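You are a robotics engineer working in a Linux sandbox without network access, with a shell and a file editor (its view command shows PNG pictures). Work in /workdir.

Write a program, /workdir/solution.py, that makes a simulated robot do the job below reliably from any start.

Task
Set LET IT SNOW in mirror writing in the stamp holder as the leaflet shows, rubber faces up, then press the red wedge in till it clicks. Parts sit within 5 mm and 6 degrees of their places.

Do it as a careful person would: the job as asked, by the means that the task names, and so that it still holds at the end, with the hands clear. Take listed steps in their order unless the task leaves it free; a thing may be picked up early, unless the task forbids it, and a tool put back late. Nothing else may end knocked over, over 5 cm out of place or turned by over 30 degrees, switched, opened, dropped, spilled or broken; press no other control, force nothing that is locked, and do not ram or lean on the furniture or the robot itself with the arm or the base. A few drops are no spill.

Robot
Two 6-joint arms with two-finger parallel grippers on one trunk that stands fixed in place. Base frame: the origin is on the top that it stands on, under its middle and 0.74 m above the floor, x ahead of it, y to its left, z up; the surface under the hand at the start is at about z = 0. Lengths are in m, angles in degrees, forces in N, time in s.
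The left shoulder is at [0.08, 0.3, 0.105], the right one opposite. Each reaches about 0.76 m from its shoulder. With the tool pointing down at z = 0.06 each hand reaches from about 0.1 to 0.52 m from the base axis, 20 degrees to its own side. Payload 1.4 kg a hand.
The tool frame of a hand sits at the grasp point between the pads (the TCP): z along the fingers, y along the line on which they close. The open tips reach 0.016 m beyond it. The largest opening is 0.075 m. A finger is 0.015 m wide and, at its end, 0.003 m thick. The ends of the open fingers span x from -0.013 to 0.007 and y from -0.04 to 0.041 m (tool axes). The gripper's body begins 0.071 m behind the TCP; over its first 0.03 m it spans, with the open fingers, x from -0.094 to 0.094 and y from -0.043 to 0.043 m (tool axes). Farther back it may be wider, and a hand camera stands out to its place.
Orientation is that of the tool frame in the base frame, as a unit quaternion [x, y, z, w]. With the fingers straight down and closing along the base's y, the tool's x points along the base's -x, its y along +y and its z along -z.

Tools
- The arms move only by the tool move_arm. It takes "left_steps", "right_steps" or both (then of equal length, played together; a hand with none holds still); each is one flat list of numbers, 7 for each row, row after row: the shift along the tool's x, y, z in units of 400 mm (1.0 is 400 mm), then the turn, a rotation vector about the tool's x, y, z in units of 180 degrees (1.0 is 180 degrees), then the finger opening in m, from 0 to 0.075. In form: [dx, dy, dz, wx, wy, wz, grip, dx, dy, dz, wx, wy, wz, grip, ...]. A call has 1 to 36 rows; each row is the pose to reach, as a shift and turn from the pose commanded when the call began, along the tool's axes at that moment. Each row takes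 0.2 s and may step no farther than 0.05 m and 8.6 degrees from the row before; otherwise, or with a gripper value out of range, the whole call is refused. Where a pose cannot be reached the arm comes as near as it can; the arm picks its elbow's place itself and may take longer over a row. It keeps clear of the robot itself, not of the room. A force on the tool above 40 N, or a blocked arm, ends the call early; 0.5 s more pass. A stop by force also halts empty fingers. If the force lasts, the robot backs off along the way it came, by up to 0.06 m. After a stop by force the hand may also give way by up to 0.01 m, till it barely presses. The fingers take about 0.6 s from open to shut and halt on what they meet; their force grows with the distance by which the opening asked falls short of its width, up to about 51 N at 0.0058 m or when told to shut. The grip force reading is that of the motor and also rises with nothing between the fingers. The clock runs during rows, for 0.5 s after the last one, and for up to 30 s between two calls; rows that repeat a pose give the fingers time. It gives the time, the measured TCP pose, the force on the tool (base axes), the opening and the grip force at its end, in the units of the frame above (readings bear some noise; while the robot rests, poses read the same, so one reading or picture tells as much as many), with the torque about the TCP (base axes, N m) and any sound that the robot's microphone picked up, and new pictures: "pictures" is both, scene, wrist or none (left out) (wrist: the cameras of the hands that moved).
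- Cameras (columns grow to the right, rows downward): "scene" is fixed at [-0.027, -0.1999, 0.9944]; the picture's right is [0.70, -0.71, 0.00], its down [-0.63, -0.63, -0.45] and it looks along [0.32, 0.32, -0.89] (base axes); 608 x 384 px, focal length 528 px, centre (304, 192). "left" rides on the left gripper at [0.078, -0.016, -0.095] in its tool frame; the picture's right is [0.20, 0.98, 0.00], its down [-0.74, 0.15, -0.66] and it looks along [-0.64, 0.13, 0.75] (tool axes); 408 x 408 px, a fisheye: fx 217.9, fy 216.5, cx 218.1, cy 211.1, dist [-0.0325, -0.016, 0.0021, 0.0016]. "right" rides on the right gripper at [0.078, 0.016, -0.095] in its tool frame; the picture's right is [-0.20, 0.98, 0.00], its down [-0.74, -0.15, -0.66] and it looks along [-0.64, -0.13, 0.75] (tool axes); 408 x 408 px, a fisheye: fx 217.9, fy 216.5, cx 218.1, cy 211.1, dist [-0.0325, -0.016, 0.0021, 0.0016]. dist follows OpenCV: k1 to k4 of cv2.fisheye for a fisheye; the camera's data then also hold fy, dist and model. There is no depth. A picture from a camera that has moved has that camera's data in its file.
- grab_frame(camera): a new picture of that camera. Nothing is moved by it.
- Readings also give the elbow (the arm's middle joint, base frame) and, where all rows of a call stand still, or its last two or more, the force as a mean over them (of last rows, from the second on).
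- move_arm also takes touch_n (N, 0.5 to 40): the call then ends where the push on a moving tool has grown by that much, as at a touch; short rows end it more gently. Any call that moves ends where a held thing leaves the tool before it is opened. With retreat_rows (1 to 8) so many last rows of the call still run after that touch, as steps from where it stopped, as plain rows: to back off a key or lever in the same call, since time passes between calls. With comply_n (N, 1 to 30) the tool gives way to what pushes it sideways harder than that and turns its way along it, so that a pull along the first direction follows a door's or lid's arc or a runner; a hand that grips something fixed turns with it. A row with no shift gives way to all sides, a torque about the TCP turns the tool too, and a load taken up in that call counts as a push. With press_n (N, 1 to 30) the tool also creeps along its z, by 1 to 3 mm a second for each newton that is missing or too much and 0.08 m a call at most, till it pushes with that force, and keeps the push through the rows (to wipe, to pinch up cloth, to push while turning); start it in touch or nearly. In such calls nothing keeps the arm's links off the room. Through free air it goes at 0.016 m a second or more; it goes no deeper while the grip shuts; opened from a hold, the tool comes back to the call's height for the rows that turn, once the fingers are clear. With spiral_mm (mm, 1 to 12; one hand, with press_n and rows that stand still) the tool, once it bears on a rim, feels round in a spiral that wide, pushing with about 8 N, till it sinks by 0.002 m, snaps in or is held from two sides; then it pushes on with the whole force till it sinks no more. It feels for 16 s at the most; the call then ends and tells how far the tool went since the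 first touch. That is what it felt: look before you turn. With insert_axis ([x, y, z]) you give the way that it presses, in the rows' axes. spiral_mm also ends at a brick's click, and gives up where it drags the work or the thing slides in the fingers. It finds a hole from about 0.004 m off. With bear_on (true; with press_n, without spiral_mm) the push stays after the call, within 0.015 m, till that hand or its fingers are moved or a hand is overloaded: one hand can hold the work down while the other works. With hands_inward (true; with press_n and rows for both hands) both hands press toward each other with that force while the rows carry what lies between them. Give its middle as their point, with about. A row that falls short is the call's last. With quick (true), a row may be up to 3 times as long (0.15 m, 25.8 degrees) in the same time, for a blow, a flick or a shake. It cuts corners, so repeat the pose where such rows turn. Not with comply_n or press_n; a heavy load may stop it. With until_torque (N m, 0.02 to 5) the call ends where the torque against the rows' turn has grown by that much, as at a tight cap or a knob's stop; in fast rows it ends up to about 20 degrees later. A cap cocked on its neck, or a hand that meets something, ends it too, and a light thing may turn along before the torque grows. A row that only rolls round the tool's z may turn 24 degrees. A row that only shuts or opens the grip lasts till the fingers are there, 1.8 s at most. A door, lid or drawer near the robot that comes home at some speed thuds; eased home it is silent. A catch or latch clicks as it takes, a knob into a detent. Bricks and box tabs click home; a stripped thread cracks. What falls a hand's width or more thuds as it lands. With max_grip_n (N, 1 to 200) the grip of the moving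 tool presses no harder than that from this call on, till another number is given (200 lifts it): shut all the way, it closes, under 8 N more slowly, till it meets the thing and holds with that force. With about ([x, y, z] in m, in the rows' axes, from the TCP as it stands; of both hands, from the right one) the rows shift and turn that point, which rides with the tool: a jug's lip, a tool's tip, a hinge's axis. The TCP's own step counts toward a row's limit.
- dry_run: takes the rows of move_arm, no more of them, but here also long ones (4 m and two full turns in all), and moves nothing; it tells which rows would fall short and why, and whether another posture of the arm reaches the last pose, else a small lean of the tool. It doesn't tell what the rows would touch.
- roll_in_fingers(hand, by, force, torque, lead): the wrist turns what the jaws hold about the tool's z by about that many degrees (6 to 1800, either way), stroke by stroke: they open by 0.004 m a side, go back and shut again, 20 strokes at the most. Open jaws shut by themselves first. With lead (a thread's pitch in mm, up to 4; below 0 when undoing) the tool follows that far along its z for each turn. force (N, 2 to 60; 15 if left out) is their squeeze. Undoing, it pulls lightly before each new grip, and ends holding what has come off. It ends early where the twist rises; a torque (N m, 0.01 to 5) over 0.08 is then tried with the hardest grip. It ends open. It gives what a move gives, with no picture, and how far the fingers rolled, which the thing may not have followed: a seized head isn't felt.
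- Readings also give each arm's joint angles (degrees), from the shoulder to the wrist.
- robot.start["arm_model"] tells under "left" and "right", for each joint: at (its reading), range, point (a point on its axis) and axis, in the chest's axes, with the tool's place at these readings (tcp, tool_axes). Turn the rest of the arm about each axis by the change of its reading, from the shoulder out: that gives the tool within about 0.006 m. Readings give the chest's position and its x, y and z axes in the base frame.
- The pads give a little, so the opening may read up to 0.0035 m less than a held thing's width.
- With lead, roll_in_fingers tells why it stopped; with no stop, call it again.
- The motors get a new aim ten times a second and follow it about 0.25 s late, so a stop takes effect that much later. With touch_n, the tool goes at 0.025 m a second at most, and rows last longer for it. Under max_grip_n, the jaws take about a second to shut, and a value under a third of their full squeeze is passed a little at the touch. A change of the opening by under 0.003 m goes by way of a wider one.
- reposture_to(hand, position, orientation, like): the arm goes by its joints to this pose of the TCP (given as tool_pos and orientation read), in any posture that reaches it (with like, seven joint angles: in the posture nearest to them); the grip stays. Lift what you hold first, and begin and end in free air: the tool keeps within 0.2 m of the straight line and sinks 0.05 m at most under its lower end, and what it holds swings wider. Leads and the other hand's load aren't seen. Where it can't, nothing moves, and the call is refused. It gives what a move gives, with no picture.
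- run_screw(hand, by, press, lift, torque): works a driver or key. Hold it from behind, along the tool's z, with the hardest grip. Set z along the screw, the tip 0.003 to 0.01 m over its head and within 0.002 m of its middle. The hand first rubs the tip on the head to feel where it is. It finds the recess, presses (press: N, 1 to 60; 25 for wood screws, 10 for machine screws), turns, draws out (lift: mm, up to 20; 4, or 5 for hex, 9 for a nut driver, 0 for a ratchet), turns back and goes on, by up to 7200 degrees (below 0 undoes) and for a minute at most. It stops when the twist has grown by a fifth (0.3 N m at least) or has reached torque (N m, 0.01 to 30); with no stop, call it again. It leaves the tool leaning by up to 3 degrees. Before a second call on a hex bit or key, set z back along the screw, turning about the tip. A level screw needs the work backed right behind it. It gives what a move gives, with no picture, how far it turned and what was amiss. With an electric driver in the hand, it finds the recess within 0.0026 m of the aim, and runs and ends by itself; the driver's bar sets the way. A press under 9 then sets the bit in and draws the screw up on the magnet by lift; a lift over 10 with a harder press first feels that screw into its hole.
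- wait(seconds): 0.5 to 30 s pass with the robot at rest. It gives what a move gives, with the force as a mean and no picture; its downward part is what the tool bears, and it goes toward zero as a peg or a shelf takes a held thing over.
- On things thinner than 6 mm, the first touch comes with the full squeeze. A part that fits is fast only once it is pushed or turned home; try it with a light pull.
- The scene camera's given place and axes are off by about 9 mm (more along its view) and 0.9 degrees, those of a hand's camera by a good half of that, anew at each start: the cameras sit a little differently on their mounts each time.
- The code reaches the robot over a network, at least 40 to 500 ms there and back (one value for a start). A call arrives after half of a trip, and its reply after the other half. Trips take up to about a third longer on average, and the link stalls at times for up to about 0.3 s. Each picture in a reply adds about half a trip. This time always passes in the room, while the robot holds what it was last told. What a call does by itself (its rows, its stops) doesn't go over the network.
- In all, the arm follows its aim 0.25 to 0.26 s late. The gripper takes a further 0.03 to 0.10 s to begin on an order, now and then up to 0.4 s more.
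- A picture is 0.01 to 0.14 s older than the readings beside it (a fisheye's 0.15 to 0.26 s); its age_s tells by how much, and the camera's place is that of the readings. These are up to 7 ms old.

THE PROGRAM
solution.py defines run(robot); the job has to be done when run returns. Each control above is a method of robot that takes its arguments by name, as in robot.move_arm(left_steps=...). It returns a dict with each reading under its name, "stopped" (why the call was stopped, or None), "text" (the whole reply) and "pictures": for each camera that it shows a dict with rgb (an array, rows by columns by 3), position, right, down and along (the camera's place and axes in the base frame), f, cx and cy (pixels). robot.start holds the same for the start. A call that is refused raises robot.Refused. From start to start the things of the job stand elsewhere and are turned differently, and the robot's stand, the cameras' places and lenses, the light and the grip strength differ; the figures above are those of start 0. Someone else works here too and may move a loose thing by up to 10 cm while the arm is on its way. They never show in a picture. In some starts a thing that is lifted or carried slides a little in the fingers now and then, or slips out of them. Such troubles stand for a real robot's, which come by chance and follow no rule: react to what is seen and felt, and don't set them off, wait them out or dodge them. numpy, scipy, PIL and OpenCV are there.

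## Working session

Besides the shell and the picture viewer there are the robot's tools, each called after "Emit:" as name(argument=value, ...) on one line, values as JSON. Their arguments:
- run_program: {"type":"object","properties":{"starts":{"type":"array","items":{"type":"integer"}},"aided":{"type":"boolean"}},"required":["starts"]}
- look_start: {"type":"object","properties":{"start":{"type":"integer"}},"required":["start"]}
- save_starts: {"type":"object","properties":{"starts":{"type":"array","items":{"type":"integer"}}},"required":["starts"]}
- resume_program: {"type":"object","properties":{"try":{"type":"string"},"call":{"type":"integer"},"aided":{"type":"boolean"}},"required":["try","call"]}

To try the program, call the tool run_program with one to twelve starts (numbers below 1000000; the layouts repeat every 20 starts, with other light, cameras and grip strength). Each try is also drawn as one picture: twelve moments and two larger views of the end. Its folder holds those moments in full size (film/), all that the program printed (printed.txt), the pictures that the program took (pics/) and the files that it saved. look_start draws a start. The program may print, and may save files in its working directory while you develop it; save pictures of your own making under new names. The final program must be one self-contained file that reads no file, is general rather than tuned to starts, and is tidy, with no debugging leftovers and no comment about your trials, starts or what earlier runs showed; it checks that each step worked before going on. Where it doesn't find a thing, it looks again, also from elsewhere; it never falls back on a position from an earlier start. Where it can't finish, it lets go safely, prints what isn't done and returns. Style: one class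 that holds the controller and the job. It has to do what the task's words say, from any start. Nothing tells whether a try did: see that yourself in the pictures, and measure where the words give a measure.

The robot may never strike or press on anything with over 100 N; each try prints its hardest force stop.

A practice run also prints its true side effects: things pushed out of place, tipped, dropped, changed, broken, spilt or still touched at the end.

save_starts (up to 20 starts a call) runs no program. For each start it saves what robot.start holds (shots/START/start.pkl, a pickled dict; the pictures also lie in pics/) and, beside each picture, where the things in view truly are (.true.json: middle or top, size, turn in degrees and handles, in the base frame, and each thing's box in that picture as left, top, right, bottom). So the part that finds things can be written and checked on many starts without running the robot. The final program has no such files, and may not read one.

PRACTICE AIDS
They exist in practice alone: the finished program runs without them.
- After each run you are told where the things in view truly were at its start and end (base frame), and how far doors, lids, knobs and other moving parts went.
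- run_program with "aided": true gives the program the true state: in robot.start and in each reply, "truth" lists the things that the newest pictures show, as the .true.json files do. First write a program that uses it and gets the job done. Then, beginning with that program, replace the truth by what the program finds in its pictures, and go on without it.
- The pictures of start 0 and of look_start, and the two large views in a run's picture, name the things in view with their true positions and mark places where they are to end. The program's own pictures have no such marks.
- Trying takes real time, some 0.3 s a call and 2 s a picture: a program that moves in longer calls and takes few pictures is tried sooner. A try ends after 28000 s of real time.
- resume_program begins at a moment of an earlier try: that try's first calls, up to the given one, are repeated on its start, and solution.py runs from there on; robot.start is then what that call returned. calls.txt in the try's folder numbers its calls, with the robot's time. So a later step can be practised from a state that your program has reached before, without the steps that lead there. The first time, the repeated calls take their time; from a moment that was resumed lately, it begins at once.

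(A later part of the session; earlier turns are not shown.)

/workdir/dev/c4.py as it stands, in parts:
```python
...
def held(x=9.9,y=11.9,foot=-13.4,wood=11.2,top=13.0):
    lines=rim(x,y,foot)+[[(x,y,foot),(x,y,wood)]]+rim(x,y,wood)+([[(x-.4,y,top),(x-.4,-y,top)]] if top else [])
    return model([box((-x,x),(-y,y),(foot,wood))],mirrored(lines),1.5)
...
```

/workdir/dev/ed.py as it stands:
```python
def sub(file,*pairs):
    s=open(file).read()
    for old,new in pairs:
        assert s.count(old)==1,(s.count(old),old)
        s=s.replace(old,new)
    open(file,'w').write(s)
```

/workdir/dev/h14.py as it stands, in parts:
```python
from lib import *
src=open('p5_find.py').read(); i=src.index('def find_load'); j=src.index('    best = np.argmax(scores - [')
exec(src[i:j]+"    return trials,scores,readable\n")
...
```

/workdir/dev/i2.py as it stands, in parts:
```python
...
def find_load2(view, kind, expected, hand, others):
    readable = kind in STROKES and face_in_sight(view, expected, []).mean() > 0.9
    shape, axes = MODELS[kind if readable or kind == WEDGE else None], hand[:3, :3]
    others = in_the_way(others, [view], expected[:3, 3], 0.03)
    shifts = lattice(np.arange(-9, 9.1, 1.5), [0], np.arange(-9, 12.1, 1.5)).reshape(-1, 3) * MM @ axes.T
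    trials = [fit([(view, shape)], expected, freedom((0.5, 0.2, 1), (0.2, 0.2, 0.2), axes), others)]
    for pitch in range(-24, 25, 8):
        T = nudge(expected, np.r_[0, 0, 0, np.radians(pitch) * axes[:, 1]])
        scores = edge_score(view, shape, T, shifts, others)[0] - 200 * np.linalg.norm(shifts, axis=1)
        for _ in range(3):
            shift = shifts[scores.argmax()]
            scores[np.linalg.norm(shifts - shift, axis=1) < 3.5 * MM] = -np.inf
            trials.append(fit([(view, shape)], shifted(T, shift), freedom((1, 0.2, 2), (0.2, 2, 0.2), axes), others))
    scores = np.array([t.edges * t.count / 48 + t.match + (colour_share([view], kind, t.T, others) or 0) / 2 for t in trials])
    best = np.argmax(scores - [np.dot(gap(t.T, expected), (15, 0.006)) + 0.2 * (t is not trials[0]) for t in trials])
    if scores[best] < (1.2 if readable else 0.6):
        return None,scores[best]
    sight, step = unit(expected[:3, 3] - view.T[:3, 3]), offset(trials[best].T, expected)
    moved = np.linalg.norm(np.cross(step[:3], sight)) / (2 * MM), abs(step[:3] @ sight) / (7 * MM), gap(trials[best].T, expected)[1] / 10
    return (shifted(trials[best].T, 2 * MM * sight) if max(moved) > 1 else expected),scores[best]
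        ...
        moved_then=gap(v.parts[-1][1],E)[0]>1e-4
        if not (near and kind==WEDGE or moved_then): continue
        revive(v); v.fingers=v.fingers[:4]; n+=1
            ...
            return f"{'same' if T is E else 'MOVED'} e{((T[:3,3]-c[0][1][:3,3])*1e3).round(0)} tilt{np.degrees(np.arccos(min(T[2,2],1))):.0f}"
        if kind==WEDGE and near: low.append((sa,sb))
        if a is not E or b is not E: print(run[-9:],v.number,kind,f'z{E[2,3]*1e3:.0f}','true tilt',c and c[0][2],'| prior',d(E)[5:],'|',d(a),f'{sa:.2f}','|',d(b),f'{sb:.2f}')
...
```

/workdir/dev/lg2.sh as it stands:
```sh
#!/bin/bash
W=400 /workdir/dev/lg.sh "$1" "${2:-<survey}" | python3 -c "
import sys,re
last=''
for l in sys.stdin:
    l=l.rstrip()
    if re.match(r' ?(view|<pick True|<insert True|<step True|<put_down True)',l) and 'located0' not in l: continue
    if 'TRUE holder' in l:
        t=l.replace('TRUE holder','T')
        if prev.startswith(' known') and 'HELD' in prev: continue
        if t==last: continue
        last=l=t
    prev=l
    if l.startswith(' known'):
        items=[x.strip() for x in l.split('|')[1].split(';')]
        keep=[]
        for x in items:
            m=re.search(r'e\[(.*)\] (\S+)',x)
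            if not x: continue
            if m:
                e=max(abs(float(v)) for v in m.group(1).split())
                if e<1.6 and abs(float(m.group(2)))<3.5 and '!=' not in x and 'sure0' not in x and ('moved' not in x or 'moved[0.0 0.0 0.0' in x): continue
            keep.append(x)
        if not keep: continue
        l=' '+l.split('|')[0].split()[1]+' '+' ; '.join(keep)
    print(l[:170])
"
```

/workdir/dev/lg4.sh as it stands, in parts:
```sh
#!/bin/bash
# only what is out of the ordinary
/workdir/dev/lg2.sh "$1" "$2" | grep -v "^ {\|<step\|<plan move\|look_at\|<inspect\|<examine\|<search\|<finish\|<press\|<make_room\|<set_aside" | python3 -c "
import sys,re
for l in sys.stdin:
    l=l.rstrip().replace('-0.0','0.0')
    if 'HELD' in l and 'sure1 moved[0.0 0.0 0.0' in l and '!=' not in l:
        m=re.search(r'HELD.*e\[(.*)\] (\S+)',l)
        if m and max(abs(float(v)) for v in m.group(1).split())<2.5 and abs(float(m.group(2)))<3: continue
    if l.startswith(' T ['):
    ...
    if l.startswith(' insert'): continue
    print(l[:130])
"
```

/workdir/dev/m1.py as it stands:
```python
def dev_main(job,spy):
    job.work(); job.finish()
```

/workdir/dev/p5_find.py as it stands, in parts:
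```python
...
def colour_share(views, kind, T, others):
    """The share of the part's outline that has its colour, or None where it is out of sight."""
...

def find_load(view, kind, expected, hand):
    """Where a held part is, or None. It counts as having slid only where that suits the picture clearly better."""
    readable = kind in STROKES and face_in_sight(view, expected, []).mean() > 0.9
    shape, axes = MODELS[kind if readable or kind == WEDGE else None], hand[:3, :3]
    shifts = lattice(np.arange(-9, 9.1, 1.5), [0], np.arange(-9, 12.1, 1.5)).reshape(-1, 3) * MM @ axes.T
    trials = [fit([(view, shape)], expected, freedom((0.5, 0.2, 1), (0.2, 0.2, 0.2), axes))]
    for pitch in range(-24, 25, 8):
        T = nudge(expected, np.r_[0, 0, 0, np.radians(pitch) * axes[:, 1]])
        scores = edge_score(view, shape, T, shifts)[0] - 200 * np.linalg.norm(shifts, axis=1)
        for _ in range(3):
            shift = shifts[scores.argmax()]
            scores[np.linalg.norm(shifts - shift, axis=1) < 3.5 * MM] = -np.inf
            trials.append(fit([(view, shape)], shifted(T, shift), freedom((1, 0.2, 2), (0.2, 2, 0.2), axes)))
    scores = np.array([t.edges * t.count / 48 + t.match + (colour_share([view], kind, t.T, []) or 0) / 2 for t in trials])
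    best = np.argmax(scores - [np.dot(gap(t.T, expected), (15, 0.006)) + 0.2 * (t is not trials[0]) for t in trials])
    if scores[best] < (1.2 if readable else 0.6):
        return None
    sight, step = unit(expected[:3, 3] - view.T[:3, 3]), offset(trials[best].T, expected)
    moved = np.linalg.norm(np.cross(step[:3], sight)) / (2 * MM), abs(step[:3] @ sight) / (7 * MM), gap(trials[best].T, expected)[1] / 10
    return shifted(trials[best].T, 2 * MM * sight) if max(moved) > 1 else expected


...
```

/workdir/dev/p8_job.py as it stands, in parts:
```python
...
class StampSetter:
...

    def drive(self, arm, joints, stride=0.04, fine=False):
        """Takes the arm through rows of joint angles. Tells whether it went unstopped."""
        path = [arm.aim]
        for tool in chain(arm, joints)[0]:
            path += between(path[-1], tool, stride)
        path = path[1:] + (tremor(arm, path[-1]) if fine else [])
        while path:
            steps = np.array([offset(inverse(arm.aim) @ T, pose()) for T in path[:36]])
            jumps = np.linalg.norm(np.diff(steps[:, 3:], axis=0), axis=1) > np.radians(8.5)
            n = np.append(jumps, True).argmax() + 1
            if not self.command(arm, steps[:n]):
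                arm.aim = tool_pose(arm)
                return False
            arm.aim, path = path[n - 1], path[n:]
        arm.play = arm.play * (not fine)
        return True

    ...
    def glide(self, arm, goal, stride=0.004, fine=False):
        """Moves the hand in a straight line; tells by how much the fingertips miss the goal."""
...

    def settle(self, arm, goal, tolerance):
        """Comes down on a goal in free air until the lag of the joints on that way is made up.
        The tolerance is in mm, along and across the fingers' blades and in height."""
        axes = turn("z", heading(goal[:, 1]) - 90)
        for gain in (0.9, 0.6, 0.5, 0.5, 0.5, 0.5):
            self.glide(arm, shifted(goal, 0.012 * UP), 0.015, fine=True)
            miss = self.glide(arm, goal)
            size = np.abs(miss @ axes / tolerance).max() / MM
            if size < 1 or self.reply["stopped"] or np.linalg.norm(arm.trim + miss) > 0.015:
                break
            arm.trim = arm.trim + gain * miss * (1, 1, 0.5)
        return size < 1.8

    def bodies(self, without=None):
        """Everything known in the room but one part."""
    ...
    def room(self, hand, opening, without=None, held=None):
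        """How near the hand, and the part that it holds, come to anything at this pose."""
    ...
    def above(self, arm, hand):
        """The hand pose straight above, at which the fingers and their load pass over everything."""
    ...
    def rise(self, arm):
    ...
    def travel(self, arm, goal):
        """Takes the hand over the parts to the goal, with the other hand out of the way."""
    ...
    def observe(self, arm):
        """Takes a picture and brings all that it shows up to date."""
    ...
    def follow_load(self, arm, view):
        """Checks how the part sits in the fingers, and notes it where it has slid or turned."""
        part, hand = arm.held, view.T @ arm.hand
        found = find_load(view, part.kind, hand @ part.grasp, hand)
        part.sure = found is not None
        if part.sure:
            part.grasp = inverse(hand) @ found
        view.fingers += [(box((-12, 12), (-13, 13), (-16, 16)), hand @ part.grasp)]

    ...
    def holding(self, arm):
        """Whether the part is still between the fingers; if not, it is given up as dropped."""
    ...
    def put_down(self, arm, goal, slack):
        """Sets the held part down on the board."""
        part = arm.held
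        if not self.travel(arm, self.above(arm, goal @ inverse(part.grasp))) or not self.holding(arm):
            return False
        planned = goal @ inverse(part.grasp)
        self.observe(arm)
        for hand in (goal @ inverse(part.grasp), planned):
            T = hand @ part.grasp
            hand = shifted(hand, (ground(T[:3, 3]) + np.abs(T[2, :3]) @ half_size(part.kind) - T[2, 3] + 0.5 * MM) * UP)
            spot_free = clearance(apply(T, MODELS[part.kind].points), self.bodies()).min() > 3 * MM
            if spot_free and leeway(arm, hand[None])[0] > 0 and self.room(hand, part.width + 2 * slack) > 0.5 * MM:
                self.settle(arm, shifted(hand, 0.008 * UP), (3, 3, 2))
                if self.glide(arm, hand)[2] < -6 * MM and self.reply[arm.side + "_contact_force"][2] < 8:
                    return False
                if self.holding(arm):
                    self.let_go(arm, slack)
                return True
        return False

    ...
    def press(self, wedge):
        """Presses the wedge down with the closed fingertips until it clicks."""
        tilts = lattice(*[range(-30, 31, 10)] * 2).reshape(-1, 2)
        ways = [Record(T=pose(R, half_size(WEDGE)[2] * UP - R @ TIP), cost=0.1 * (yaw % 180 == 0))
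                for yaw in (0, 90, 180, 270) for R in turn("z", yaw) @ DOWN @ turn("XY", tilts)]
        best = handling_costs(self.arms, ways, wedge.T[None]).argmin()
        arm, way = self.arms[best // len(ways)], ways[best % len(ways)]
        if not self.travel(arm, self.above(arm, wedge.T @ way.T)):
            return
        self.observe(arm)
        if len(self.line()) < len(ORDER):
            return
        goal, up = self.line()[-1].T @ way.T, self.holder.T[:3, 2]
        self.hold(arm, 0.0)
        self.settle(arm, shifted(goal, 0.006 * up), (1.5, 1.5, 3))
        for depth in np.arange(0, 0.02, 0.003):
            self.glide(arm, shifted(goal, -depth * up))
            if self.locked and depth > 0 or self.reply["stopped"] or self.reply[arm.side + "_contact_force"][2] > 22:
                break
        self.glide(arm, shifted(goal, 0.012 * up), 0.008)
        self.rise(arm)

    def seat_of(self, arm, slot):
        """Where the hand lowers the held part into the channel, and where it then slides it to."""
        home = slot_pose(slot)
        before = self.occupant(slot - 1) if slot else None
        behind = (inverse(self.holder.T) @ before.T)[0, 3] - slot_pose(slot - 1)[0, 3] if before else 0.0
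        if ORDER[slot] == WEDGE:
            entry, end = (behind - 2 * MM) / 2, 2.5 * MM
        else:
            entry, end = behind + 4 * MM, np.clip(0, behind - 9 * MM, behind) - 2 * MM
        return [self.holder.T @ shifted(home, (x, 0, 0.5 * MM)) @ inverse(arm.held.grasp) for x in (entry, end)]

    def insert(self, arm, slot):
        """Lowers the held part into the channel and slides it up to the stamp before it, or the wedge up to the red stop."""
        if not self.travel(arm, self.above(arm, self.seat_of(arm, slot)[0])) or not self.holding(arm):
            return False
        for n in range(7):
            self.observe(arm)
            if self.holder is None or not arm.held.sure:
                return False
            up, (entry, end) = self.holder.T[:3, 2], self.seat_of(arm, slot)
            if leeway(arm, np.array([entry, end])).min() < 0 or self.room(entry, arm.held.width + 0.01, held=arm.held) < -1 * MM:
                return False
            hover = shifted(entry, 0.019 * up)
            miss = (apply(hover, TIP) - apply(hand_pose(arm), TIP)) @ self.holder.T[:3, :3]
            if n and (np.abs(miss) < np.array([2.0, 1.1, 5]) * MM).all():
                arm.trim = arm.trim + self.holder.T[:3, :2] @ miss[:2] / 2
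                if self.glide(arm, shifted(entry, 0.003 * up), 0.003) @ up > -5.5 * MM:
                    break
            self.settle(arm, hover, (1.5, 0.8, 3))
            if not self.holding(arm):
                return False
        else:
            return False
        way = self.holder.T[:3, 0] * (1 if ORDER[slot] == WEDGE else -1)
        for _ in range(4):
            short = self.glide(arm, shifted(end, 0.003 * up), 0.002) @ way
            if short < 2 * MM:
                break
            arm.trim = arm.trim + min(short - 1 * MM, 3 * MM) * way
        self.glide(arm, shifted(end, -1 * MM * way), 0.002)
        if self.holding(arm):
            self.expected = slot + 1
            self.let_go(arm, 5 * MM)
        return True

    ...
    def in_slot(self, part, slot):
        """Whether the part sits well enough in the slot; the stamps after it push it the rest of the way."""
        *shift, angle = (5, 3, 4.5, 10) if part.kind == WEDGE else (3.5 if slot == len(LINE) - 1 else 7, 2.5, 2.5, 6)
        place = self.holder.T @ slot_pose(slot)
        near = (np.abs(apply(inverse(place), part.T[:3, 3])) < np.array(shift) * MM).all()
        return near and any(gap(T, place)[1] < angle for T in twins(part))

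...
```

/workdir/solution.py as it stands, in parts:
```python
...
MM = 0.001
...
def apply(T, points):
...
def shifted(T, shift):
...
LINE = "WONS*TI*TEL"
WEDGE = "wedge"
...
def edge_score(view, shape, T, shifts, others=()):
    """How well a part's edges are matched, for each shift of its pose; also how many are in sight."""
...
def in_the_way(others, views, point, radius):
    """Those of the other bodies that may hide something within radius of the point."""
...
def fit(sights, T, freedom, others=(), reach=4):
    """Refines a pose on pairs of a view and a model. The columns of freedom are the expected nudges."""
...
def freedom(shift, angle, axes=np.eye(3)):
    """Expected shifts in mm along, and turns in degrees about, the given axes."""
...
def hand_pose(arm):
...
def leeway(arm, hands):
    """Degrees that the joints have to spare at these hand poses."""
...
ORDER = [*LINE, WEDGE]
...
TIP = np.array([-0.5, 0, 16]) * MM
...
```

```bash
cd /workdir/dev; sed -i 's/if not (near and kind==WEDGE or moved_then): continue/if not near or kind==WEDGE: continue/; s/if kind==WEDGE and near: low.append((sa,sb))/low.append((sa,sb,kind in STROKES and face_in_sight(v,E,[]).mean()>0.9))/; s/^print(n,.*/low=np.array(low); print(n,[np.sort(low[low[:,2]==r][:,:2],0)[:6].T for r in (0,1)], low[:,2].mean())/' i2.py; time (python3 i2.py 0 > i2a.txt &  python3 i2.py 1 > i2b.txt; wait); cat i2a.txt i2b.txt | sed 's/  */ /g' | cut -c1-200
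```

```text
32_start4 23 S z55 true tilt 1 | prior e[-2. 1. 1.] tilt0 | MOVED e[-2. 1. -2.] tilt9 1.05 | MOVED e[-2. 1. -2.] tilt9 1.05
108 [array([[0.9 , 0.92, 1.02, 1.05, 1.05, 1.1 ],
 [0.82, 0.91, 0.92, 1.02, 1.02, 1.02]]), array([[1.44, 1.44, 1.46, 1.47, 1.47, 1.48],
 [1.34, 1.44, 1.44, 1.44, 1.46, 1.47]])] 0.9074074074074074
131 [array([[0.74, 0.83, 0.98, 0.98, 1.01, 1.13],
 [0.8 , 0.86, 0.87, 0.94, 0.98, 1.13]]), array([[1.44, 1.45, 1.47, 1.47, 1.51, 1.52],
 [1.44, 1.44, 1.45, 1.47, 1.47, 1.48]])] 0.9007633587786259
real	1m32.867s
user	2m46.195s
sys	0m1.748s
```

```bash
cd /workdir/dev; cat > /tmp/e.py <<'E'
from ed import sub
sub('p5_find.py',
("def find_load(view, kind, expected, hand):","def find_load(view, kind, expected, hand, others):"),
("    trials = [fit([(view, shape)], expected, freedom((0.5, 0.2, 1), (0.2, 0.2, 0.2), axes))]\n",
 "    others = in_the_way(others, [view], expected[:3, 3], 0.03)\n    trials = [fit([(view, shape)], expected, freedom((0.5, 0.2, 1), (0.2, 0.2, 0.2), axes), others)]\n"),
("scores = edge_score(view, shape, T, shifts)[0] - 200","scores = edge_score(view, shape, T, shifts, others)[0] - 200"),
("freedom((1, 0.2, 2), (0.2, 2, 0.2), axes)))","freedom((1, 0.2, 2), (0.2, 2, 0.2), axes), others))"),
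("(colour_share([view], kind, t.T, []) or 0) / 2 for t in trials","(colour_share([view], kind, t.T, others) or 0) / 2 for t in trials"))
sub('p8_job.py',
("find_load(view, part.kind, hand @ part.grasp, hand)","find_load(view, part.kind, hand @ part.grasp, hand, self.bodies())"),
('''    def drive(self, arm, joints''','''    def bears(self, arm, force=7):
        """Whether the hand, or what it holds, has come down on something."""
        return bool(self.reply["stopped"]) or self.reply[arm.side + "_contact_force"][2] > force

    def drive(self, arm, joints'''),
('''            if size < 1 or self.reply["stopped"] or np.linalg.norm(arm.trim + miss) > 0.015:
                break
            arm.trim = arm.trim + gain * miss * (1, 1, 0.5)
''','''            if miss[2] < -1 * MM and self.bears(arm):
                return False
            if size < 1 or np.linalg.norm(arm.trim + miss) > 0.015:
                break
            arm.trim = arm.trim + gain * miss * (1, 1, 0.5)
'''),
('''if self.glide(arm, hand)[2] < -6 * MM and self.reply[arm.side + "_contact_force"][2] < 8:''','''if self.glide(arm, hand)[2] < -6 * MM and not self.bears(arm):'''),
('''if self.locked and depth > 0 or self.reply["stopped"] or self.reply[arm.side + "_contact_force"][2] > 22:''','''if self.locked and depth > 0 or self.bears(arm, 22):'''),
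('''    def seat_of(self, arm, slot):
        """Where the hand lowers the held part into the channel, and where it then slides it to."""''',
'''    def seat_of(self, arm, slot, margin=7 * MM):
        """Where the hand lowers the held part into the channel, a margin from the stamp before, and where it slides it to."""'''),
("entry, end = behind + 4 * MM, np.clip","entry, end = behind + margin, np.clip"),
('''    def insert(self, arm, slot):
        """Lowers the held part into the channel and slides it up to the stamp before it, or the wedge up to the red stop."""
        if not self.travel(arm, self.above(arm, self.seat_of(arm, slot)[0])) or not self.holding(arm):
            return False
        for n in range(7):
            self.observe(arm)
            if self.holder is None or not arm.held.sure:
                return False
            up, (entry, end) = self.holder.T[:3, 2], self.seat_of(arm, slot)
            if leeway(arm, np.array([entry, end])).min() < 0 or self.room(entry, arm.held.width + 0.01, held=arm.held) < -1 * MM:
                return False
            hover = shifted(entry, 0.019 * up)
            miss = (apply(hover, TIP) - apply(hand_pose(arm), TIP)) @ self.holder.T[:3, :3]
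            if n and (np.abs(miss) < np.array([2.0, 1.1, 5]) * MM).all():
                arm.trim = arm.trim + self.holder.T[:3, :2] @ miss[:2] / 2
                if self.glide(arm, shifted(entry, 0.003 * up), 0.003) @ up > -5.5 * MM:
                    break
            self.settle(arm, hover, (1.5, 0.8, 3))
            if not self.holding(arm):
                return False
        else:
            return False
        way = self.holder.T[:3, 0] * (1 if ORDER[slot] == WEDGE else -1)
        for _ in range(4):
            short = self.glide(arm, shifted(end, 0.003 * up), 0.002) @ way
            if short < 2 * MM:
                break
            arm.trim = arm.trim + min(short - 1 * MM, 3 * MM) * way
        self.glide(arm, shifted(end, -1 * MM * way), 0.002)
''','''    def enter(self, arm, slot):
        """Lowers the held part into the channel. Gives the hand's pose at the slot, or None."""
        margin = 7 * MM
        for n in range(7):
            self.observe(arm)
            if self.holder is None or not arm.held.sure:
                return None
            up, (entry, end) = self.holder.T[:3, 2], self.seat_of(arm, slot, margin)
            if leeway(arm, np.array([entry, end])).min() < 0 or self.room(entry, arm.held.width + 0.01, held=arm.held) < -1 * MM:
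                return None
            hover = shifted(entry, 0.019 * up)
            miss = (apply(hover, TIP) - apply(hand_pose(arm), TIP)) @ self.holder.T[:3, :3]
            if n and (np.abs(miss) < np.array([2.0, 1.1, 5]) * MM).all():
                arm.trim = arm.trim + self.holder.T[:3, :2] @ miss[:2] / 2
                if self.glide(arm, shifted(entry, 0.003 * up), 0.003) @ up > -5.5 * MM:
                    return end
            if not self.settle(arm, hover, (1.5, 0.8, 3)) and self.bears(arm):
                margin += 3 * MM
                self.rise(arm)
            if not self.holding(arm):
                return None
        return None

    def insert(self, arm, slot):
        """Sets the held part in the channel and slides it up to the stamp before it, or the wedge up to the red stop."""
        if not self.travel(arm, self.above(arm, self.seat_of(arm, slot)[0])) or not self.holding(arm):
            return False
        if (end := self.enter(arm, slot)) is None:
            return False
        trim, up = arm.trim, self.holder.T[:3, 2]
        way = self.holder.T[:3, 0] * (1 if ORDER[slot] == WEDGE else -1)
        for _ in range(4):
            short = self.glide(arm, shifted(end, 0.003 * up), 0.002) @ way
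            if short < 2 * MM:
                break
            arm.trim = arm.trim + min(short - 1 * MM, 3 * MM) * way
        if short > 6 * MM:
            arm.trim = trim
            return False
        self.glide(arm, shifted(end, -1 * MM * way), 0.002)
'''))
E
PYTHONPATH=. python3 /tmp/e.py; grep -n "find_load" p*.py; cat p[0-9]_*.py t2.py m1.py > ../solution.py; python3 -c "
import ast;ast.parse(open('/workdir/solution.py').read())"; python3 -m pyflakes --version 2>&1 | head -1
```

```text
p5_find.py:321:def find_load(view, kind, expected, hand, others):
p8_job.py:206:        found = find_load(view, part.kind, hand @ part.grasp, hand, self.bodies())
python3.13: No module named pyflakes
```

```bash
cd /workdir/dev; cat > /tmp/e.py <<'E'
from ed import sub
sub('p8_job.py',
('''            if miss[2] < -1 * MM and self.bears(arm):
                return False''','''            if self.bears(arm, 7 if miss[2] < -1 * MM else 20):
                return False'''))
E
PYTHONPATH=. python3 /tmp/e.py; cat p[0-9]_*.py t2.py m1.py > ../solution.py; cp ../solution.py sol_036.py; python3 -c "
import ast;ast.parse(open('/workdir/solution.py').read())"
```

```text
(no output)
```

Emit:
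run_program(starts=[302,305,317,300,314,309], aided=true)

```text
start 302: the program ran to its end; ended at 741 s after 344 calls; force stops 0; side effects: none; picture: runs/036_start302/film.png
truly, at the start (base frame, m): stamp holder middle [0.31, 0.02, 0.021], turned -90.0 degrees; letter w stamp middle [0.437, -0.081, 0.024], turned -109.0 degrees; letter o stamp middle [0.484, -0.168, 0.024], turned -144.0 degrees; letter n stamp middle [0.44, -0.025, 0.024], turned -95.0 degrees; letter s stamp middle [0.254, 0.023, 0.024], turned 96.0 degrees; snowflake stamp middle [0.347, 0.21, 0.024], turned 99.0 degrees; letter t stamp middle [0.451, 0.148, 0.024], turned -32.0 degrees; letter i stamp middle [0.342, -0.289, 0.024], turned 22.0 degrees; snowflake stamp middle [0.509, 0.129, 0.024], turned -108.0 degrees; letter t stamp middle [0.46, -0.225, 0.024], turned 14.0 degrees; letter e stamp middle [0.33, 0.276, 0.024], turned 91.0 degrees; letter l stamp middle [0.493, -0.269, 0.024], turned 124.0 degrees; locking wedge middle [0.269, -0.238, 0.025], turned -86.0 degrees; letter h stamp middle [0.465, 0.23, 0.024], turned -90.0 degrees; letter a stamp middle [0.395, 0.02, 0.024], turned -90.0 degrees; blue project board middle [0.37, 0.02, 0.009], turned -90.0 degrees
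truly, at the end (base frame, m): stamp holder middle [0.31, 0.02, 0.021], turned -90.0 degrees; letter w stamp middle [0.31, 0.13, 0.036], turned -90.0 degrees; letter o stamp middle [0.31, 0.11, 0.036], turned -90.0 degrees; letter n stamp middle [0.31, 0.09, 0.036], turned -90.0 degrees; letter s stamp middle [0.31, 0.07, 0.036], turned 90.0 degrees; snowflake stamp middle [0.31, 0.05, 0.036], turned 90.0 degrees; letter t stamp middle [0.31, 0.03, 0.036], turned -90.0 degrees; letter i stamp middle [0.31, 0.01, 0.036], turned 90.0 degrees; snowflake stamp middle [0.31, -0.01, 0.036], turned 90.0 degrees; letter t stamp middle [0.31, -0.03, 0.036], turned -90.0 degrees; letter e stamp middle [0.31, -0.05, 0.036], turned -90.0 degrees; letter l stamp middle [0.31, -0.07, 0.036], turned -90.0 degrees; locking wedge middle [0.31, -0.092, 0.037], turned -90.0 degrees; letter h stamp middle [0.465, 0.23, 0.024], turned -90.0 degrees
Done: the line is set and the wedge has clicked.
t 740.5 calls 344 pics 74 cpu 83

start 305: the program ran to its end; ended at 804 s after 336 calls; force stops 0; side effects: none; picture: runs/036_start305/film.png
truly, at the start (base frame, m): stamp holder middle [0.31, 0.12, 0.021], turned -90.0 degrees; letter w stamp middle [0.329, 0.404, 0.024], turned -143.0 degrees; letter o stamp middle [0.511, -0.084, 0.024], turned 31.0 degrees; letter n stamp middle [0.414, -0.171, 0.024], turned 109.0 degrees; letter s stamp middle [0.412, 0.224, 0.024], turned -73.0 degrees; snowflake stamp middle [0.328, 0.349, 0.024], turned -46.0 degrees; letter t stamp middle [0.201, 0.014, 0.015], turned -132.0 degrees; letter i stamp middle [0.31, -0.152, 0.024], turned 9.0 degrees; snowflake stamp middle [0.491, 0.148, 0.024], turned 175.0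 degrees; letter t stamp middle [0.482, 0.026, 0.024], turned -148.0 degrees; letter e stamp middle [0.256, 0.03, 0.024], turned -15.0 degrees; letter l stamp middle [0.504, 0.213, 0.024], turned -26.0 degrees; locking wedge middle [0.481, 0.071, 0.025], turned 140.0 degrees; letter h stamp middle [0.465, 0.33, 0.024], turned -90.0 degrees; letter a stamp middle [0.395, 0.12, 0.024], turned -90.0 degrees; blue project board middle [0.37, 0.12, 0.009], turned -90.0 degrees
truly, at the end (base frame, m): stamp holder middle [0.31, 0.12, 0.021], turned -90.0 degrees; letter w stamp middle [0.31, 0.23, 0.036], turned -90.0 degrees; letter o stamp middle [0.31, 0.21, 0.036], turned -90.0 degrees; letter n stamp middle [0.31, 0.19, 0.036], turned 90.0 degrees; letter s stamp middle [0.31, 0.17, 0.036], turned -90.0 degrees; snowflake stamp middle [0.31, 0.15, 0.036], turned -90.0 degrees; letter t stamp middle [0.31, 0.13, 0.036], turned -90.0 degrees; letter i stamp middle [0.31, 0.11, 0.036], turned 90.0 degrees; snowflake stamp middle [0.31, 0.09, 0.036], turned 90.0 degrees; letter t stamp middle [0.31, 0.07, 0.036], turned -90.0 degrees; letter e stamp middle [0.31, 0.05, 0.036], turned -90.0 degrees; letter l stamp middle [0.31, 0.03, 0.036], turned -90.0 degrees; locking wedge middle [0.31, 0.008, 0.037], turned 89.0 degrees; letter h stamp middle [0.465, 0.33, 0.024], turned -90.0 degrees; blue project board middle [0.37, 0.12, 0.009], turned -90.0 degrees; letter a stamp middle [0.395, 0.12, 0.024], turned -90.0 degrees
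Done: the line is set and the wedge has clicked.
t 804.2 calls 336 pics 75 cpu 129

start 317: the program ran to its end; ended at 666 s after 303 calls; force stops 0; side effects: none; picture: runs/036_start317/film.png
truly, at the start (base frame, m): stamp holder middle [0.26, 0.12, 0.021], turned -90.0 degrees; letter w stamp middle [0.44, 0.154, 0.024], turned -54.0 degrees; letter o stamp middle [0.329, 0.023, 0.024], turned 37.0 degrees; letter n stamp middle [0.34, -0.036, 0.024], turned -28.0 degrees; letter s stamp middle [0.443, 0.221, 0.024], turned 69.0 degrees; snowflake stamp middle [0.292, 0.338, 0.024], turned -172.0 degrees; letter t stamp middle [0.459, 0.356, 0.024], turned 78.0 degrees; letter i stamp middle [0.393, 0.159, 0.024], turned -30.0 degrees; snowflake stamp middle [0.184, 0.092, 0.024], turned 172.0 degrees; letter t stamp middle [0.171, 0.005, 0.024], turned 178.0 degrees; letter e stamp middle [0.443, 0.04, 0.024], turned 81.0 degrees; letter l stamp middle [0.304, -0.158, 0.024], turned -68.0 degrees; locking wedge middle [0.387, -0.01, 0.025], turned 14.0 degrees; letter h stamp middle [0.415, 0.33, 0.024], turned -90.0 degrees; letter a stamp middle [0.345, 0.12, 0.024], turned -90.0 degrees; blue project board middle [0.32, 0.12, 0.009], turned -90.0 degrees
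truly, at the end (base frame, m): stamp holder middle [0.26, 0.12, 0.021], turned -90.0 degrees; letter w stamp middle [0.26, 0.23, 0.036], turned -90.0 degrees; letter o stamp middle [0.26, 0.21, 0.036], turned 90.0 degrees; letter n stamp middle [0.26, 0.19, 0.036], turned -90.0 degrees; letter s stamp middle [0.26, 0.17, 0.036], turned 90.0 degrees; snowflake stamp middle [0.26, 0.09, 0.036], turned 90.0 degrees; letter t stamp middle [0.26, 0.07, 0.036], turned -90.0 degrees; letter i stamp middle [0.26, 0.11, 0.036], turned -90.0 degrees; snowflake stamp middle [0.26, 0.15, 0.036], turned 90.0 degrees; letter t stamp middle [0.26, 0.13, 0.036], turned -90.0 degrees; letter e stamp middle [0.26, 0.05, 0.036], turned -90.0 degrees; letter l stamp middle [0.26, 0.03, 0.036], turned -90.0 degrees; locking wedge middle [0.26, 0.008, 0.037], turned -89.0 degrees; letter h stamp middle [0.415, 0.33, 0.024], turned -90.0 degrees; letter a stamp middle [0.345, 0.12, 0.024], turned -90.0 degrees; blue project board middle [0.32, 0.12, 0.009], turned -90.0 degrees
Done: the line is set and the wedge has clicked.
t 665.7 calls 303 pics 67 cpu 70

start 300: the program ran to its end; ended at 831 s after 323 calls; force stops 0; side effects: none; picture: runs/036_start300/film.png
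truly, at the start (base frame, m): stamp holder middle [0.161, 0.08, 0.019], turned 105.0 degrees; letter w stamp middle [0.402, 0.404, 0.024], turned 139.0 degrees; letter o stamp middle [0.243, 0.35, 0.024], turned 114.0 degrees; letter n stamp middle [0.453, -0.127, 0.024], turned 84.0 degrees; letter s stamp middle [0.428, 0.187, 0.024], turned 48.0 degrees; snowflake stamp middle [0.433, 0.136, 0.024], turned 119.0 degrees; letter t stamp middle [0.365, -0.109, 0.024], turned -121.0 degrees; letter i stamp middle [0.461, -0.065, 0.024], turned -53.0 degrees; snowflake stamp middle [0.338, 0.392, 0.024], turned -103.0 degrees; letter t stamp middle [0.3, -0.001, 0.024], turned -124.0 degrees; letter e stamp middle [0.274, 0.068, 0.024], turned 100.0 degrees; letter l stamp middle [0.291, 0.286, 0.024], turned -57.0 degrees; locking wedge middle [0.331, 0.065, 0.025], turned 146.0 degrees; letter h stamp middle [0.407, 0.352, 0.024], turned -89.0 degrees; letter a stamp middle [0.341, 0.14, 0.024], turned -89.0 degrees; blue project board middle [0.316, 0.14, 0.009], turned -89.0 degrees
truly, at the end (base frame, m): stamp holder middle [0.16, 0.08, 0.019], turned 105.0 degrees; letter w stamp middle [0.186, -0.026, 0.038], turned 105.0 degrees; letter o stamp middle [0.181, -0.007, 0.037], turned 105.0 degrees; letter n stamp middle [0.176, 0.013, 0.037], turned 105.0 degrees; letter s stamp middle [0.171, 0.032, 0.036], turned -75.0 degrees; snowflake stamp middle [0.166, 0.051, 0.035], turned 105.0 degrees; letter t stamp middle [0.146, 0.129, 0.032], turned 105.0 degrees; letter i stamp middle [0.156, 0.09, 0.034], turned -75.0 degrees; snowflake stamp middle [0.151, 0.109, 0.033], turned 105.0 degrees; letter t stamp middle [0.161, 0.071, 0.035], turned 105.0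 degrees; letter e stamp middle [0.141, 0.148, 0.032], turned 105.0 degrees; letter l stamp middle [0.136, 0.168, 0.031], turned 105.0 degrees; locking wedge middle [0.131, 0.188, 0.031], turned -76.0 degrees; letter h stamp middle [0.407, 0.351, 0.024], turned -89.0 degrees; letter a stamp middle [0.341, 0.14, 0.024], turned -89.0 degrees; blue project board middle [0.316, 0.14, 0.009], turned -89.0 degrees
Done: the line is set and the wedge has clicked.
t 831.2 calls 323 pics 71 cpu 65

start 314: the program ran to its end; ended at 773 s after 353 calls; force stops 0; side effects: none; picture: runs/036_start314/film.png
truly, at the start (base frame, m): stamp holder middle [0.31, 0.22, 0.021], turned -90.0 degrees; letter w stamp middle [0.431, 0.083, 0.024], turned -69.0 degrees; letter o stamp middle [0.336, 0.407, 0.024], turned 62.0 degrees; letter n stamp middle [0.247, 0.152, 0.024], turned 89.0 degrees; letter s stamp middle [0.466, -0.066, 0.024], turned 144.0 degrees; snowflake stamp middle [0.465, 0.223, 0.024], turned -8.0 degrees; letter t stamp middle [0.344, -0.08, 0.024], turned -46.0 degrees; snowflake stamp middle [0.393, 0.506, 0.024], turned -91.0 degrees; letter t stamp middle [0.509, 0.043, 0.024], turned -155.0 degrees; letter e stamp middle [0.256, 0.341, 0.024], turned 10.0 degrees; letter l stamp middle [0.24, 0.193, 0.024], turned -166.0 degrees; locking wedge middle [0.255, 0.252, 0.025], turned 8.0 degrees; letter a stamp middle [0.395, 0.22, 0.024], turned -90.0 degrees; blue project board middle [0.37, 0.22, 0.009], turned -90.0 degrees; letter h stamp middle [0.465, 0.43, 0.024], turned -90.0 degrees; greeting stamp leaflet middle [0.637, 0.22, 0.133], turned -90.0 degrees
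truly, at the end (base frame, m): stamp holder middle [0.31, 0.22, 0.021], turned -90.0 degrees; letter w stamp middle [0.31, 0.33, 0.036], turned -90.0 degrees; letter o stamp middle [0.31, 0.31, 0.036], turned -90.0 degrees; letter n stamp middle [0.31, 0.29, 0.036], turned 90.0 degrees; letter s stamp middle [0.31, 0.27, 0.036], turned 90.0 degrees; snowflake stamp middle [0.31, 0.25, 0.036], turned -90.0 degrees; letter t stamp middle [0.31, 0.17, 0.036], turned -90.0 degrees; letter i stamp middle [0.31, 0.21, 0.036], turned -90.0 degrees; snowflake stamp middle [0.31, 0.19, 0.036], turned 90.0 degrees; letter t stamp middle [0.31, 0.23, 0.036], turned -90.0 degrees; letter e stamp middle [0.31, 0.15, 0.036], turned -90.0 degrees; letter l stamp middle [0.31, 0.13, 0.036], turned -90.0 degrees; locking wedge middle [0.31, 0.108, 0.037], turned -90.0 degrees; letter h stamp middle [0.465, 0.43, 0.024], turned -90.0 degrees; blue project board middle [0.37, 0.22, 0.009], turned -90.0 degrees; letter a stamp middle [0.395, 0.22, 0.024], turned -90.0 degrees
Done: the line is set and the wedge has clicked.
t 773.0 calls 353 pics 71 cpu 92

start 309: the program ran to its end; ended at 753 s after 346 calls; force stops 0; side effects: none; picture: runs/036_start309/film.png
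truly, at the start (base frame, m): stamp holder middle [0.251, 0.146, 0.019], turned -9.0 degrees; letter w stamp middle [0.471, 0.069, 0.024], turned 30.0 degrees; letter o stamp middle [0.348, -0.136, 0.024], turned -6.0 degrees; letter n stamp middle [0.435, -0.258, 0.015], turned 47.0 degrees; letter s stamp middle [0.236, -0.143, 0.024], turned 70.0 degrees; snowflake stamp middle [0.297, 0.232, 0.024], turned -88.0 degrees; letter t stamp middle [0.358, -0.075, 0.024], turned 10.0 degrees; letter i stamp middle [0.465, 0.178, 0.024], turned -133.0 degrees; snowflake stamp middle [0.304, 0.284, 0.024], turned 175.0 degrees; letter t stamp middle [0.414, -0.127, 0.024], turned -122.0 degrees; letter e stamp middle [0.292, -0.099, 0.024], turned -79.0 degrees; letter l stamp middle [0.227, 0.063, 0.024], turned -133.0 degrees; locking wedge middle [0.464, -0.13, 0.025], turned -78.0 degrees; letter h stamp middle [0.465, 0.28, 0.024], turned -90.0 degrees; letter a stamp middle [0.395, 0.07, 0.024], turned -90.0 degrees; blue project board middle [0.37, 0.07, 0.009], turned -90.0 degrees
truly, at the end (base frame, m): stamp holder middle [0.25, 0.146, 0.019], turned -9.0 degrees; letter w stamp middle [0.142, 0.164, 0.033], turned -9.0 degrees; letter o stamp middle [0.161, 0.16, 0.033], turned -9.0 degrees; letter n stamp middle [0.181, 0.157, 0.033], turned 171.0 degrees; letter s stamp middle [0.201, 0.154, 0.034], turned 171.0 degrees; snowflake stamp middle [0.221, 0.151, 0.034], turned -9.0 degrees; letter t stamp middle [0.24, 0.147, 0.034], turned -9.0 degrees; letter i stamp middle [0.26, 0.144, 0.035], turned 171.0 degrees; snowflake stamp middle [0.28, 0.141, 0.035], turned 171.0 degrees; letter t stamp middle [0.3, 0.138, 0.035], turned -9.0 degrees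; letter e stamp middle [0.319, 0.135, 0.035], turned -9.0 degrees; letter l stamp middle [0.339, 0.132, 0.036], turned -9.0 degrees; locking wedge middle [0.36, 0.128, 0.037], turned 170.0 degrees; letter h stamp middle [0.465, 0.28, 0.024], turned -90.0 degrees; blue project board middle [0.37, 0.07, 0.009], turned -90.0 degrees; letter a stamp middle [0.395, 0.07, 0.024], turned -90.0 degrees
Done: the line is set and the wedge has clicked.
t 753.3 calls 346 pics 70 cpu 66
```

```bash
cd /workdir/dev; for s in 302 305 317 300 314 309; do echo "== $s"; ./lg4.sh 036_start$s | grep -v "^ pick\|^ *<pick True\|<insert True\|<put_down True\|^ *put_down\|^ *pick" | head -24; done
```

```text
== 302
<survey None 31.0s
 EHA*TITwWLONS* O e[ 0.2 0.7 -0.1] -3.8 tilt0
 inspect_line
 HAwWONS*TI*TEL O e[-0.2 0.8 -0. ] 4.5 tilt0 ; S e[-0.2 0.6 -0. ] 4.4 tilt0
 HAwWONS*TI*TEL S e[-0.2 0.6 -0. ] 4.6 tilt0
 examine wedge@[ 258.3 -101. 25. ]/4/up1.00
 T [ -0. -60. 21.] 0.0 L[90. 0. 15.]0/0 wedge[112. 0. 17.]0/0
 lock wedge@[112.1 -60. 37. ]/3/up1.00
 press wedge@[112.1 -60. 37. ]/3/up1.00
 <lock None 0.4s
finish
 inspect_line
 HAWON*TI*TELwS O e[-0.2 0.7 -0. ] 4.9 tilt0 ; S e[-0.3 0.5 -0. ] 3.6 tilt0
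 HAWON*TI*TELwS S e[-0.2 0.6 -0. ] 4.2 tilt0
== 305
<survey None 32.0s
 examine None@[-28.1 120.9 24. ]/86/up1.00
 HALETwWONS*TI S e[ 0.2 0.6 -0. ] 3.6 tilt0 ; HELD sure1 moved[0.0 0.0 0.0 0.0 0.0 0.0] * e[ 3. 0.2 -1.4] -1.1 tilt2
 HALEwWONS*TI*T I e[ 0.5 0.5 -0. ] 3.6 tilt0
 inspect_line
 HAwWONS*TI*TEL S e[ 0.1 0.5 -0. ] 4.2 tilt0
 examine wedge@[ 49.1 111.2 25. ]/49/up1.00
 T [ -0. -60. 21.] 0.0 L[90. 0. 15.]0/0 wedge[111. 0. 17.]179/0
 lock wedge@[111.9 -60.8 37. ]/1/up1.00
 press wedge@[111.9 -60.8 37. ]/1/up1.00
 <lock None 0.4s
finish
 inspect_line
== 317
<survey None 24.8s
 HAwWONS*TI*TEL I e[-0.1 0.5 -0. ] 3.9 tilt0
 inspect_line
 examine wedge@[130. 67.1 25. ]/104/up1.00
 T [ -0. -60. 21.] 0.0 L[90. 0. 15.]0/0 wedge[112. 0. 17.]1/0
 lock wedge@[111.6 -60.2 37. ]/-2/up1.00
 press wedge@[111.6 -60.2 37. ]/-2/up1.00
 <lock None 0.4s
finish
 inspect_line
 HAWONS*TI*TELw wedge e[-1.8 -0.3 -0. ] -1.4 tilt0
== 300
<survey None 19.0s
 *LHATTIEwWONS* O e[-0.8 0.2 0.2] -4.2 tilt7
 *LHATEwWONS*T O e[0.5 0.3 0.2] 5.3 tilt7 ; S e[-0.5 0.3 -0.1] 3.6 tilt7
 *LHATEwWONS*TI O e[-0.3 0.6 0.3] 6.2 tilt7 ; S e[-0.2 0.6 -0.1] 4.8 tilt7
 inspect_line
 examine wedge@[74.7 14.5 25. ]/54/up1.00
 lock wedge@[ -53.1 -184.8 30.7]/-170/up0.99
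 press wedge@[ -53.1 -184.8 30.7]/-170/up0.99
 HAWONS*TI*TELw wedge e[-0. 1.9 -1.3] -3.1 tilt7
 <lock None 0.5s
finish
 inspect_line
 HAWONS*TI*TELw wedge e[-0.2 0.7 -0.1] -5.9 tilt7
== 314
<survey None 35.4s
 E*OHA*NSTTIw? HELD sure1 moved[0.0 0.0 0.0 0.0 0.0 0.0] W e[-2.6 0.6 0.1] -0.2 tilt0
 inspect_line
 examine wedge@[ -32.7 -115. 25. ]/99/up1.00
 HAWONS*TI*TEL O e[-0.4 0.5 -0. ] 4.4 tilt0
 T [ -0. -60. 21.] 0.0 L[90. 0. 15.]0/0 wedge[111. -0. 17.]0/0
 lock wedge@[110.8 -59.8 37. ]/2/up1.00
 press wedge@[110.8 -59.8 37. ]/2/up1.00
 <lock None 0.4s
finish
 inspect_line
== 309
<survey None 21.7s
 **HWAILNESOTTw holder e[0.4 0.3 1.6] -0.7 tilt1
 view12 call#44 located0 surprise -2.0 -1.4 0.4 -0.4 0.5 0.0
 view15 call#58 located0 surprise 0.4 0.1 -0.1 0.1 -0.1 -0.1
 view16 call#67 located0 surprise -1.7 -1.5 -0.5 -0.1 0.5 0.0
 *HAILETTwWONS* O e[-0.5 0. 0.4] 3.9 tilt1
 *HALETwWONS*TI O e[-0.4 0.1 0.4] 5.3 tilt1 ; S e[0.1 0.3 0. ] 4.0 tilt1
 HALETwWONS*TI* S e[0. 0.2 0. ] 3.6 tilt1
 inspect_line
 HAwWONS*TI*TEL S e[-0.2 0.2 -0.4] 3.8 tilt1
 HAwWONS*TI*TEL holder e[-0.3 1.6 -0.4] -0.4 tilt1
 examine wedge@[199.8 94.3 25. ]/13/up1.00
 lock wedge@[-57. -8.4 36.1]/80/up1.00
 press wedge@[-57. -8.4 36.1]/80/up1.00
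 HAWONS*TI*TELw wedge e[ 1.5 0.3 -1.9] 3.5 tilt1
 <lock None 0.5s
finish
 inspect_line
 HAWONS*TI*TELw E e[ 0.8 1.9 -0.4] -0.6 tilt1
 HAWONS*TI*TELw wedge e[ 0.9 1.8 -0.9] 2.8 tilt1
```

View /workdir/runs/036_start300/film.png

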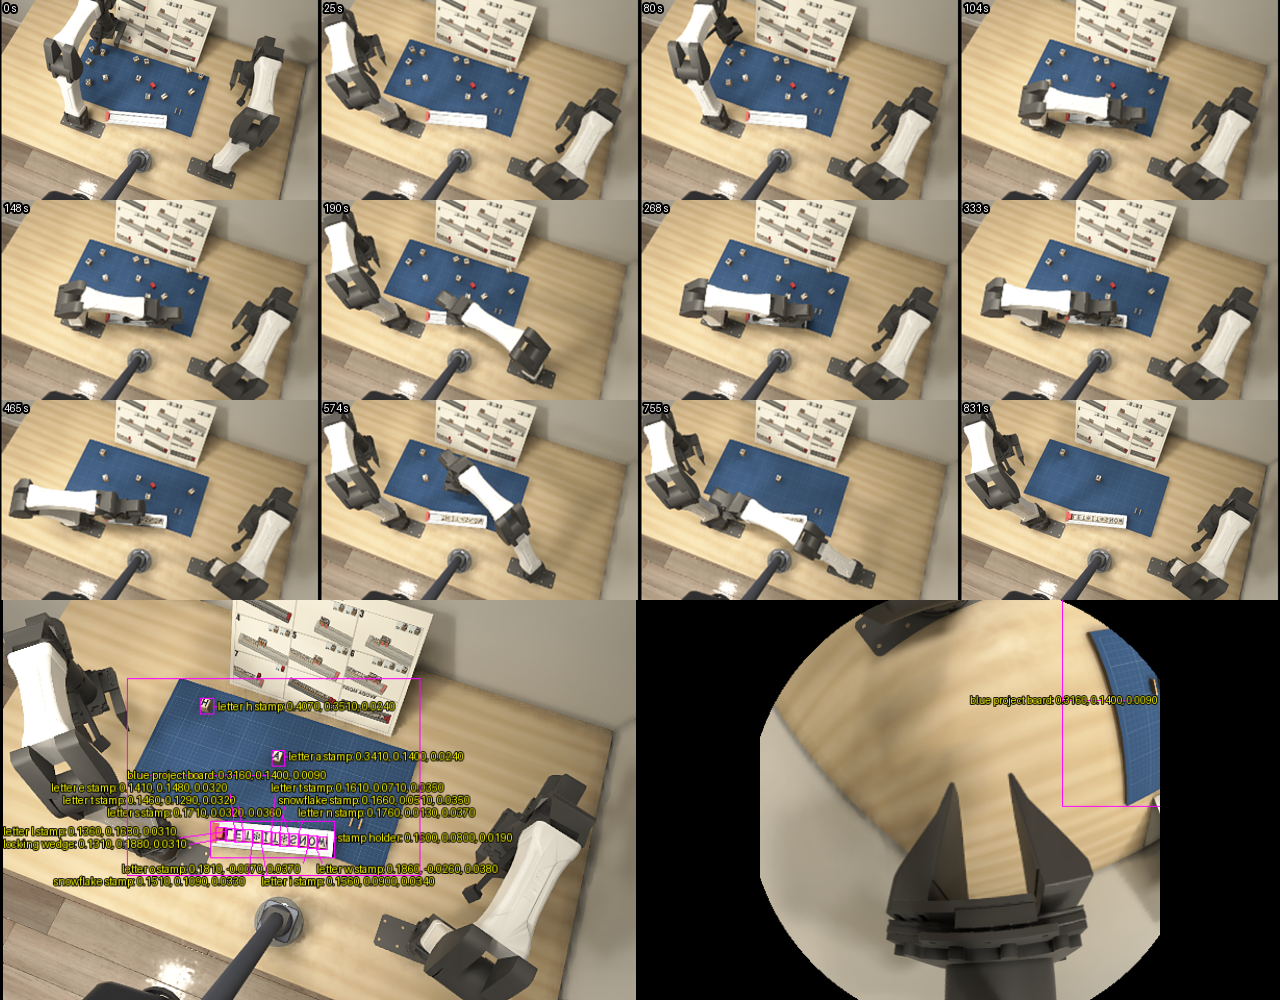

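```bash
cd /workdir/dev; cat > /tmp/e.py <<'E'
from ed import sub
sub('p8_job.py',
('''        """Whether the part sits well enough in the slot; the stamps after it push it the rest of the way."""
        *shift, angle = (5, 3, 4.5, 10) if part.kind == WEDGE else (3.5 if slot == len(LINE) - 1 else 7, 2.5, 2.5, 6)
''','''        """Whether the part sits well enough in the slot; the stamps after it push it home and square."""
        limits = [(7, 2.5, 2.5, 9)] * (len(LINE) - 1) + [(3.5, 2.5, 2.5, 6), (5, 3, 4.5, 10)]
        *shift, angle = limits[slot]
'''))
E
PYTHONPATH=. python3 /tmp/e.py; cat p[0-9]_*.py t2.py m1.py > ../solution.py; cp ../solution.py sol_037.py; python3 -c "
import ast;ast.parse(open('/workdir/solution.py').read())"; df -h /workdir | tail -1; free -m | head -2; (for i in $(seq 1 120); do free -m | sed -n 2p; pgrep -fc python; sleep 30; done > /tmp/mem.txt 2>&1 &)
```

```text
/dev/vda        252G  4.7G   77G   6% /
               total        used        free      shared  buff/cache   available
Mem:            3984         363        3469          13         385        3621
```

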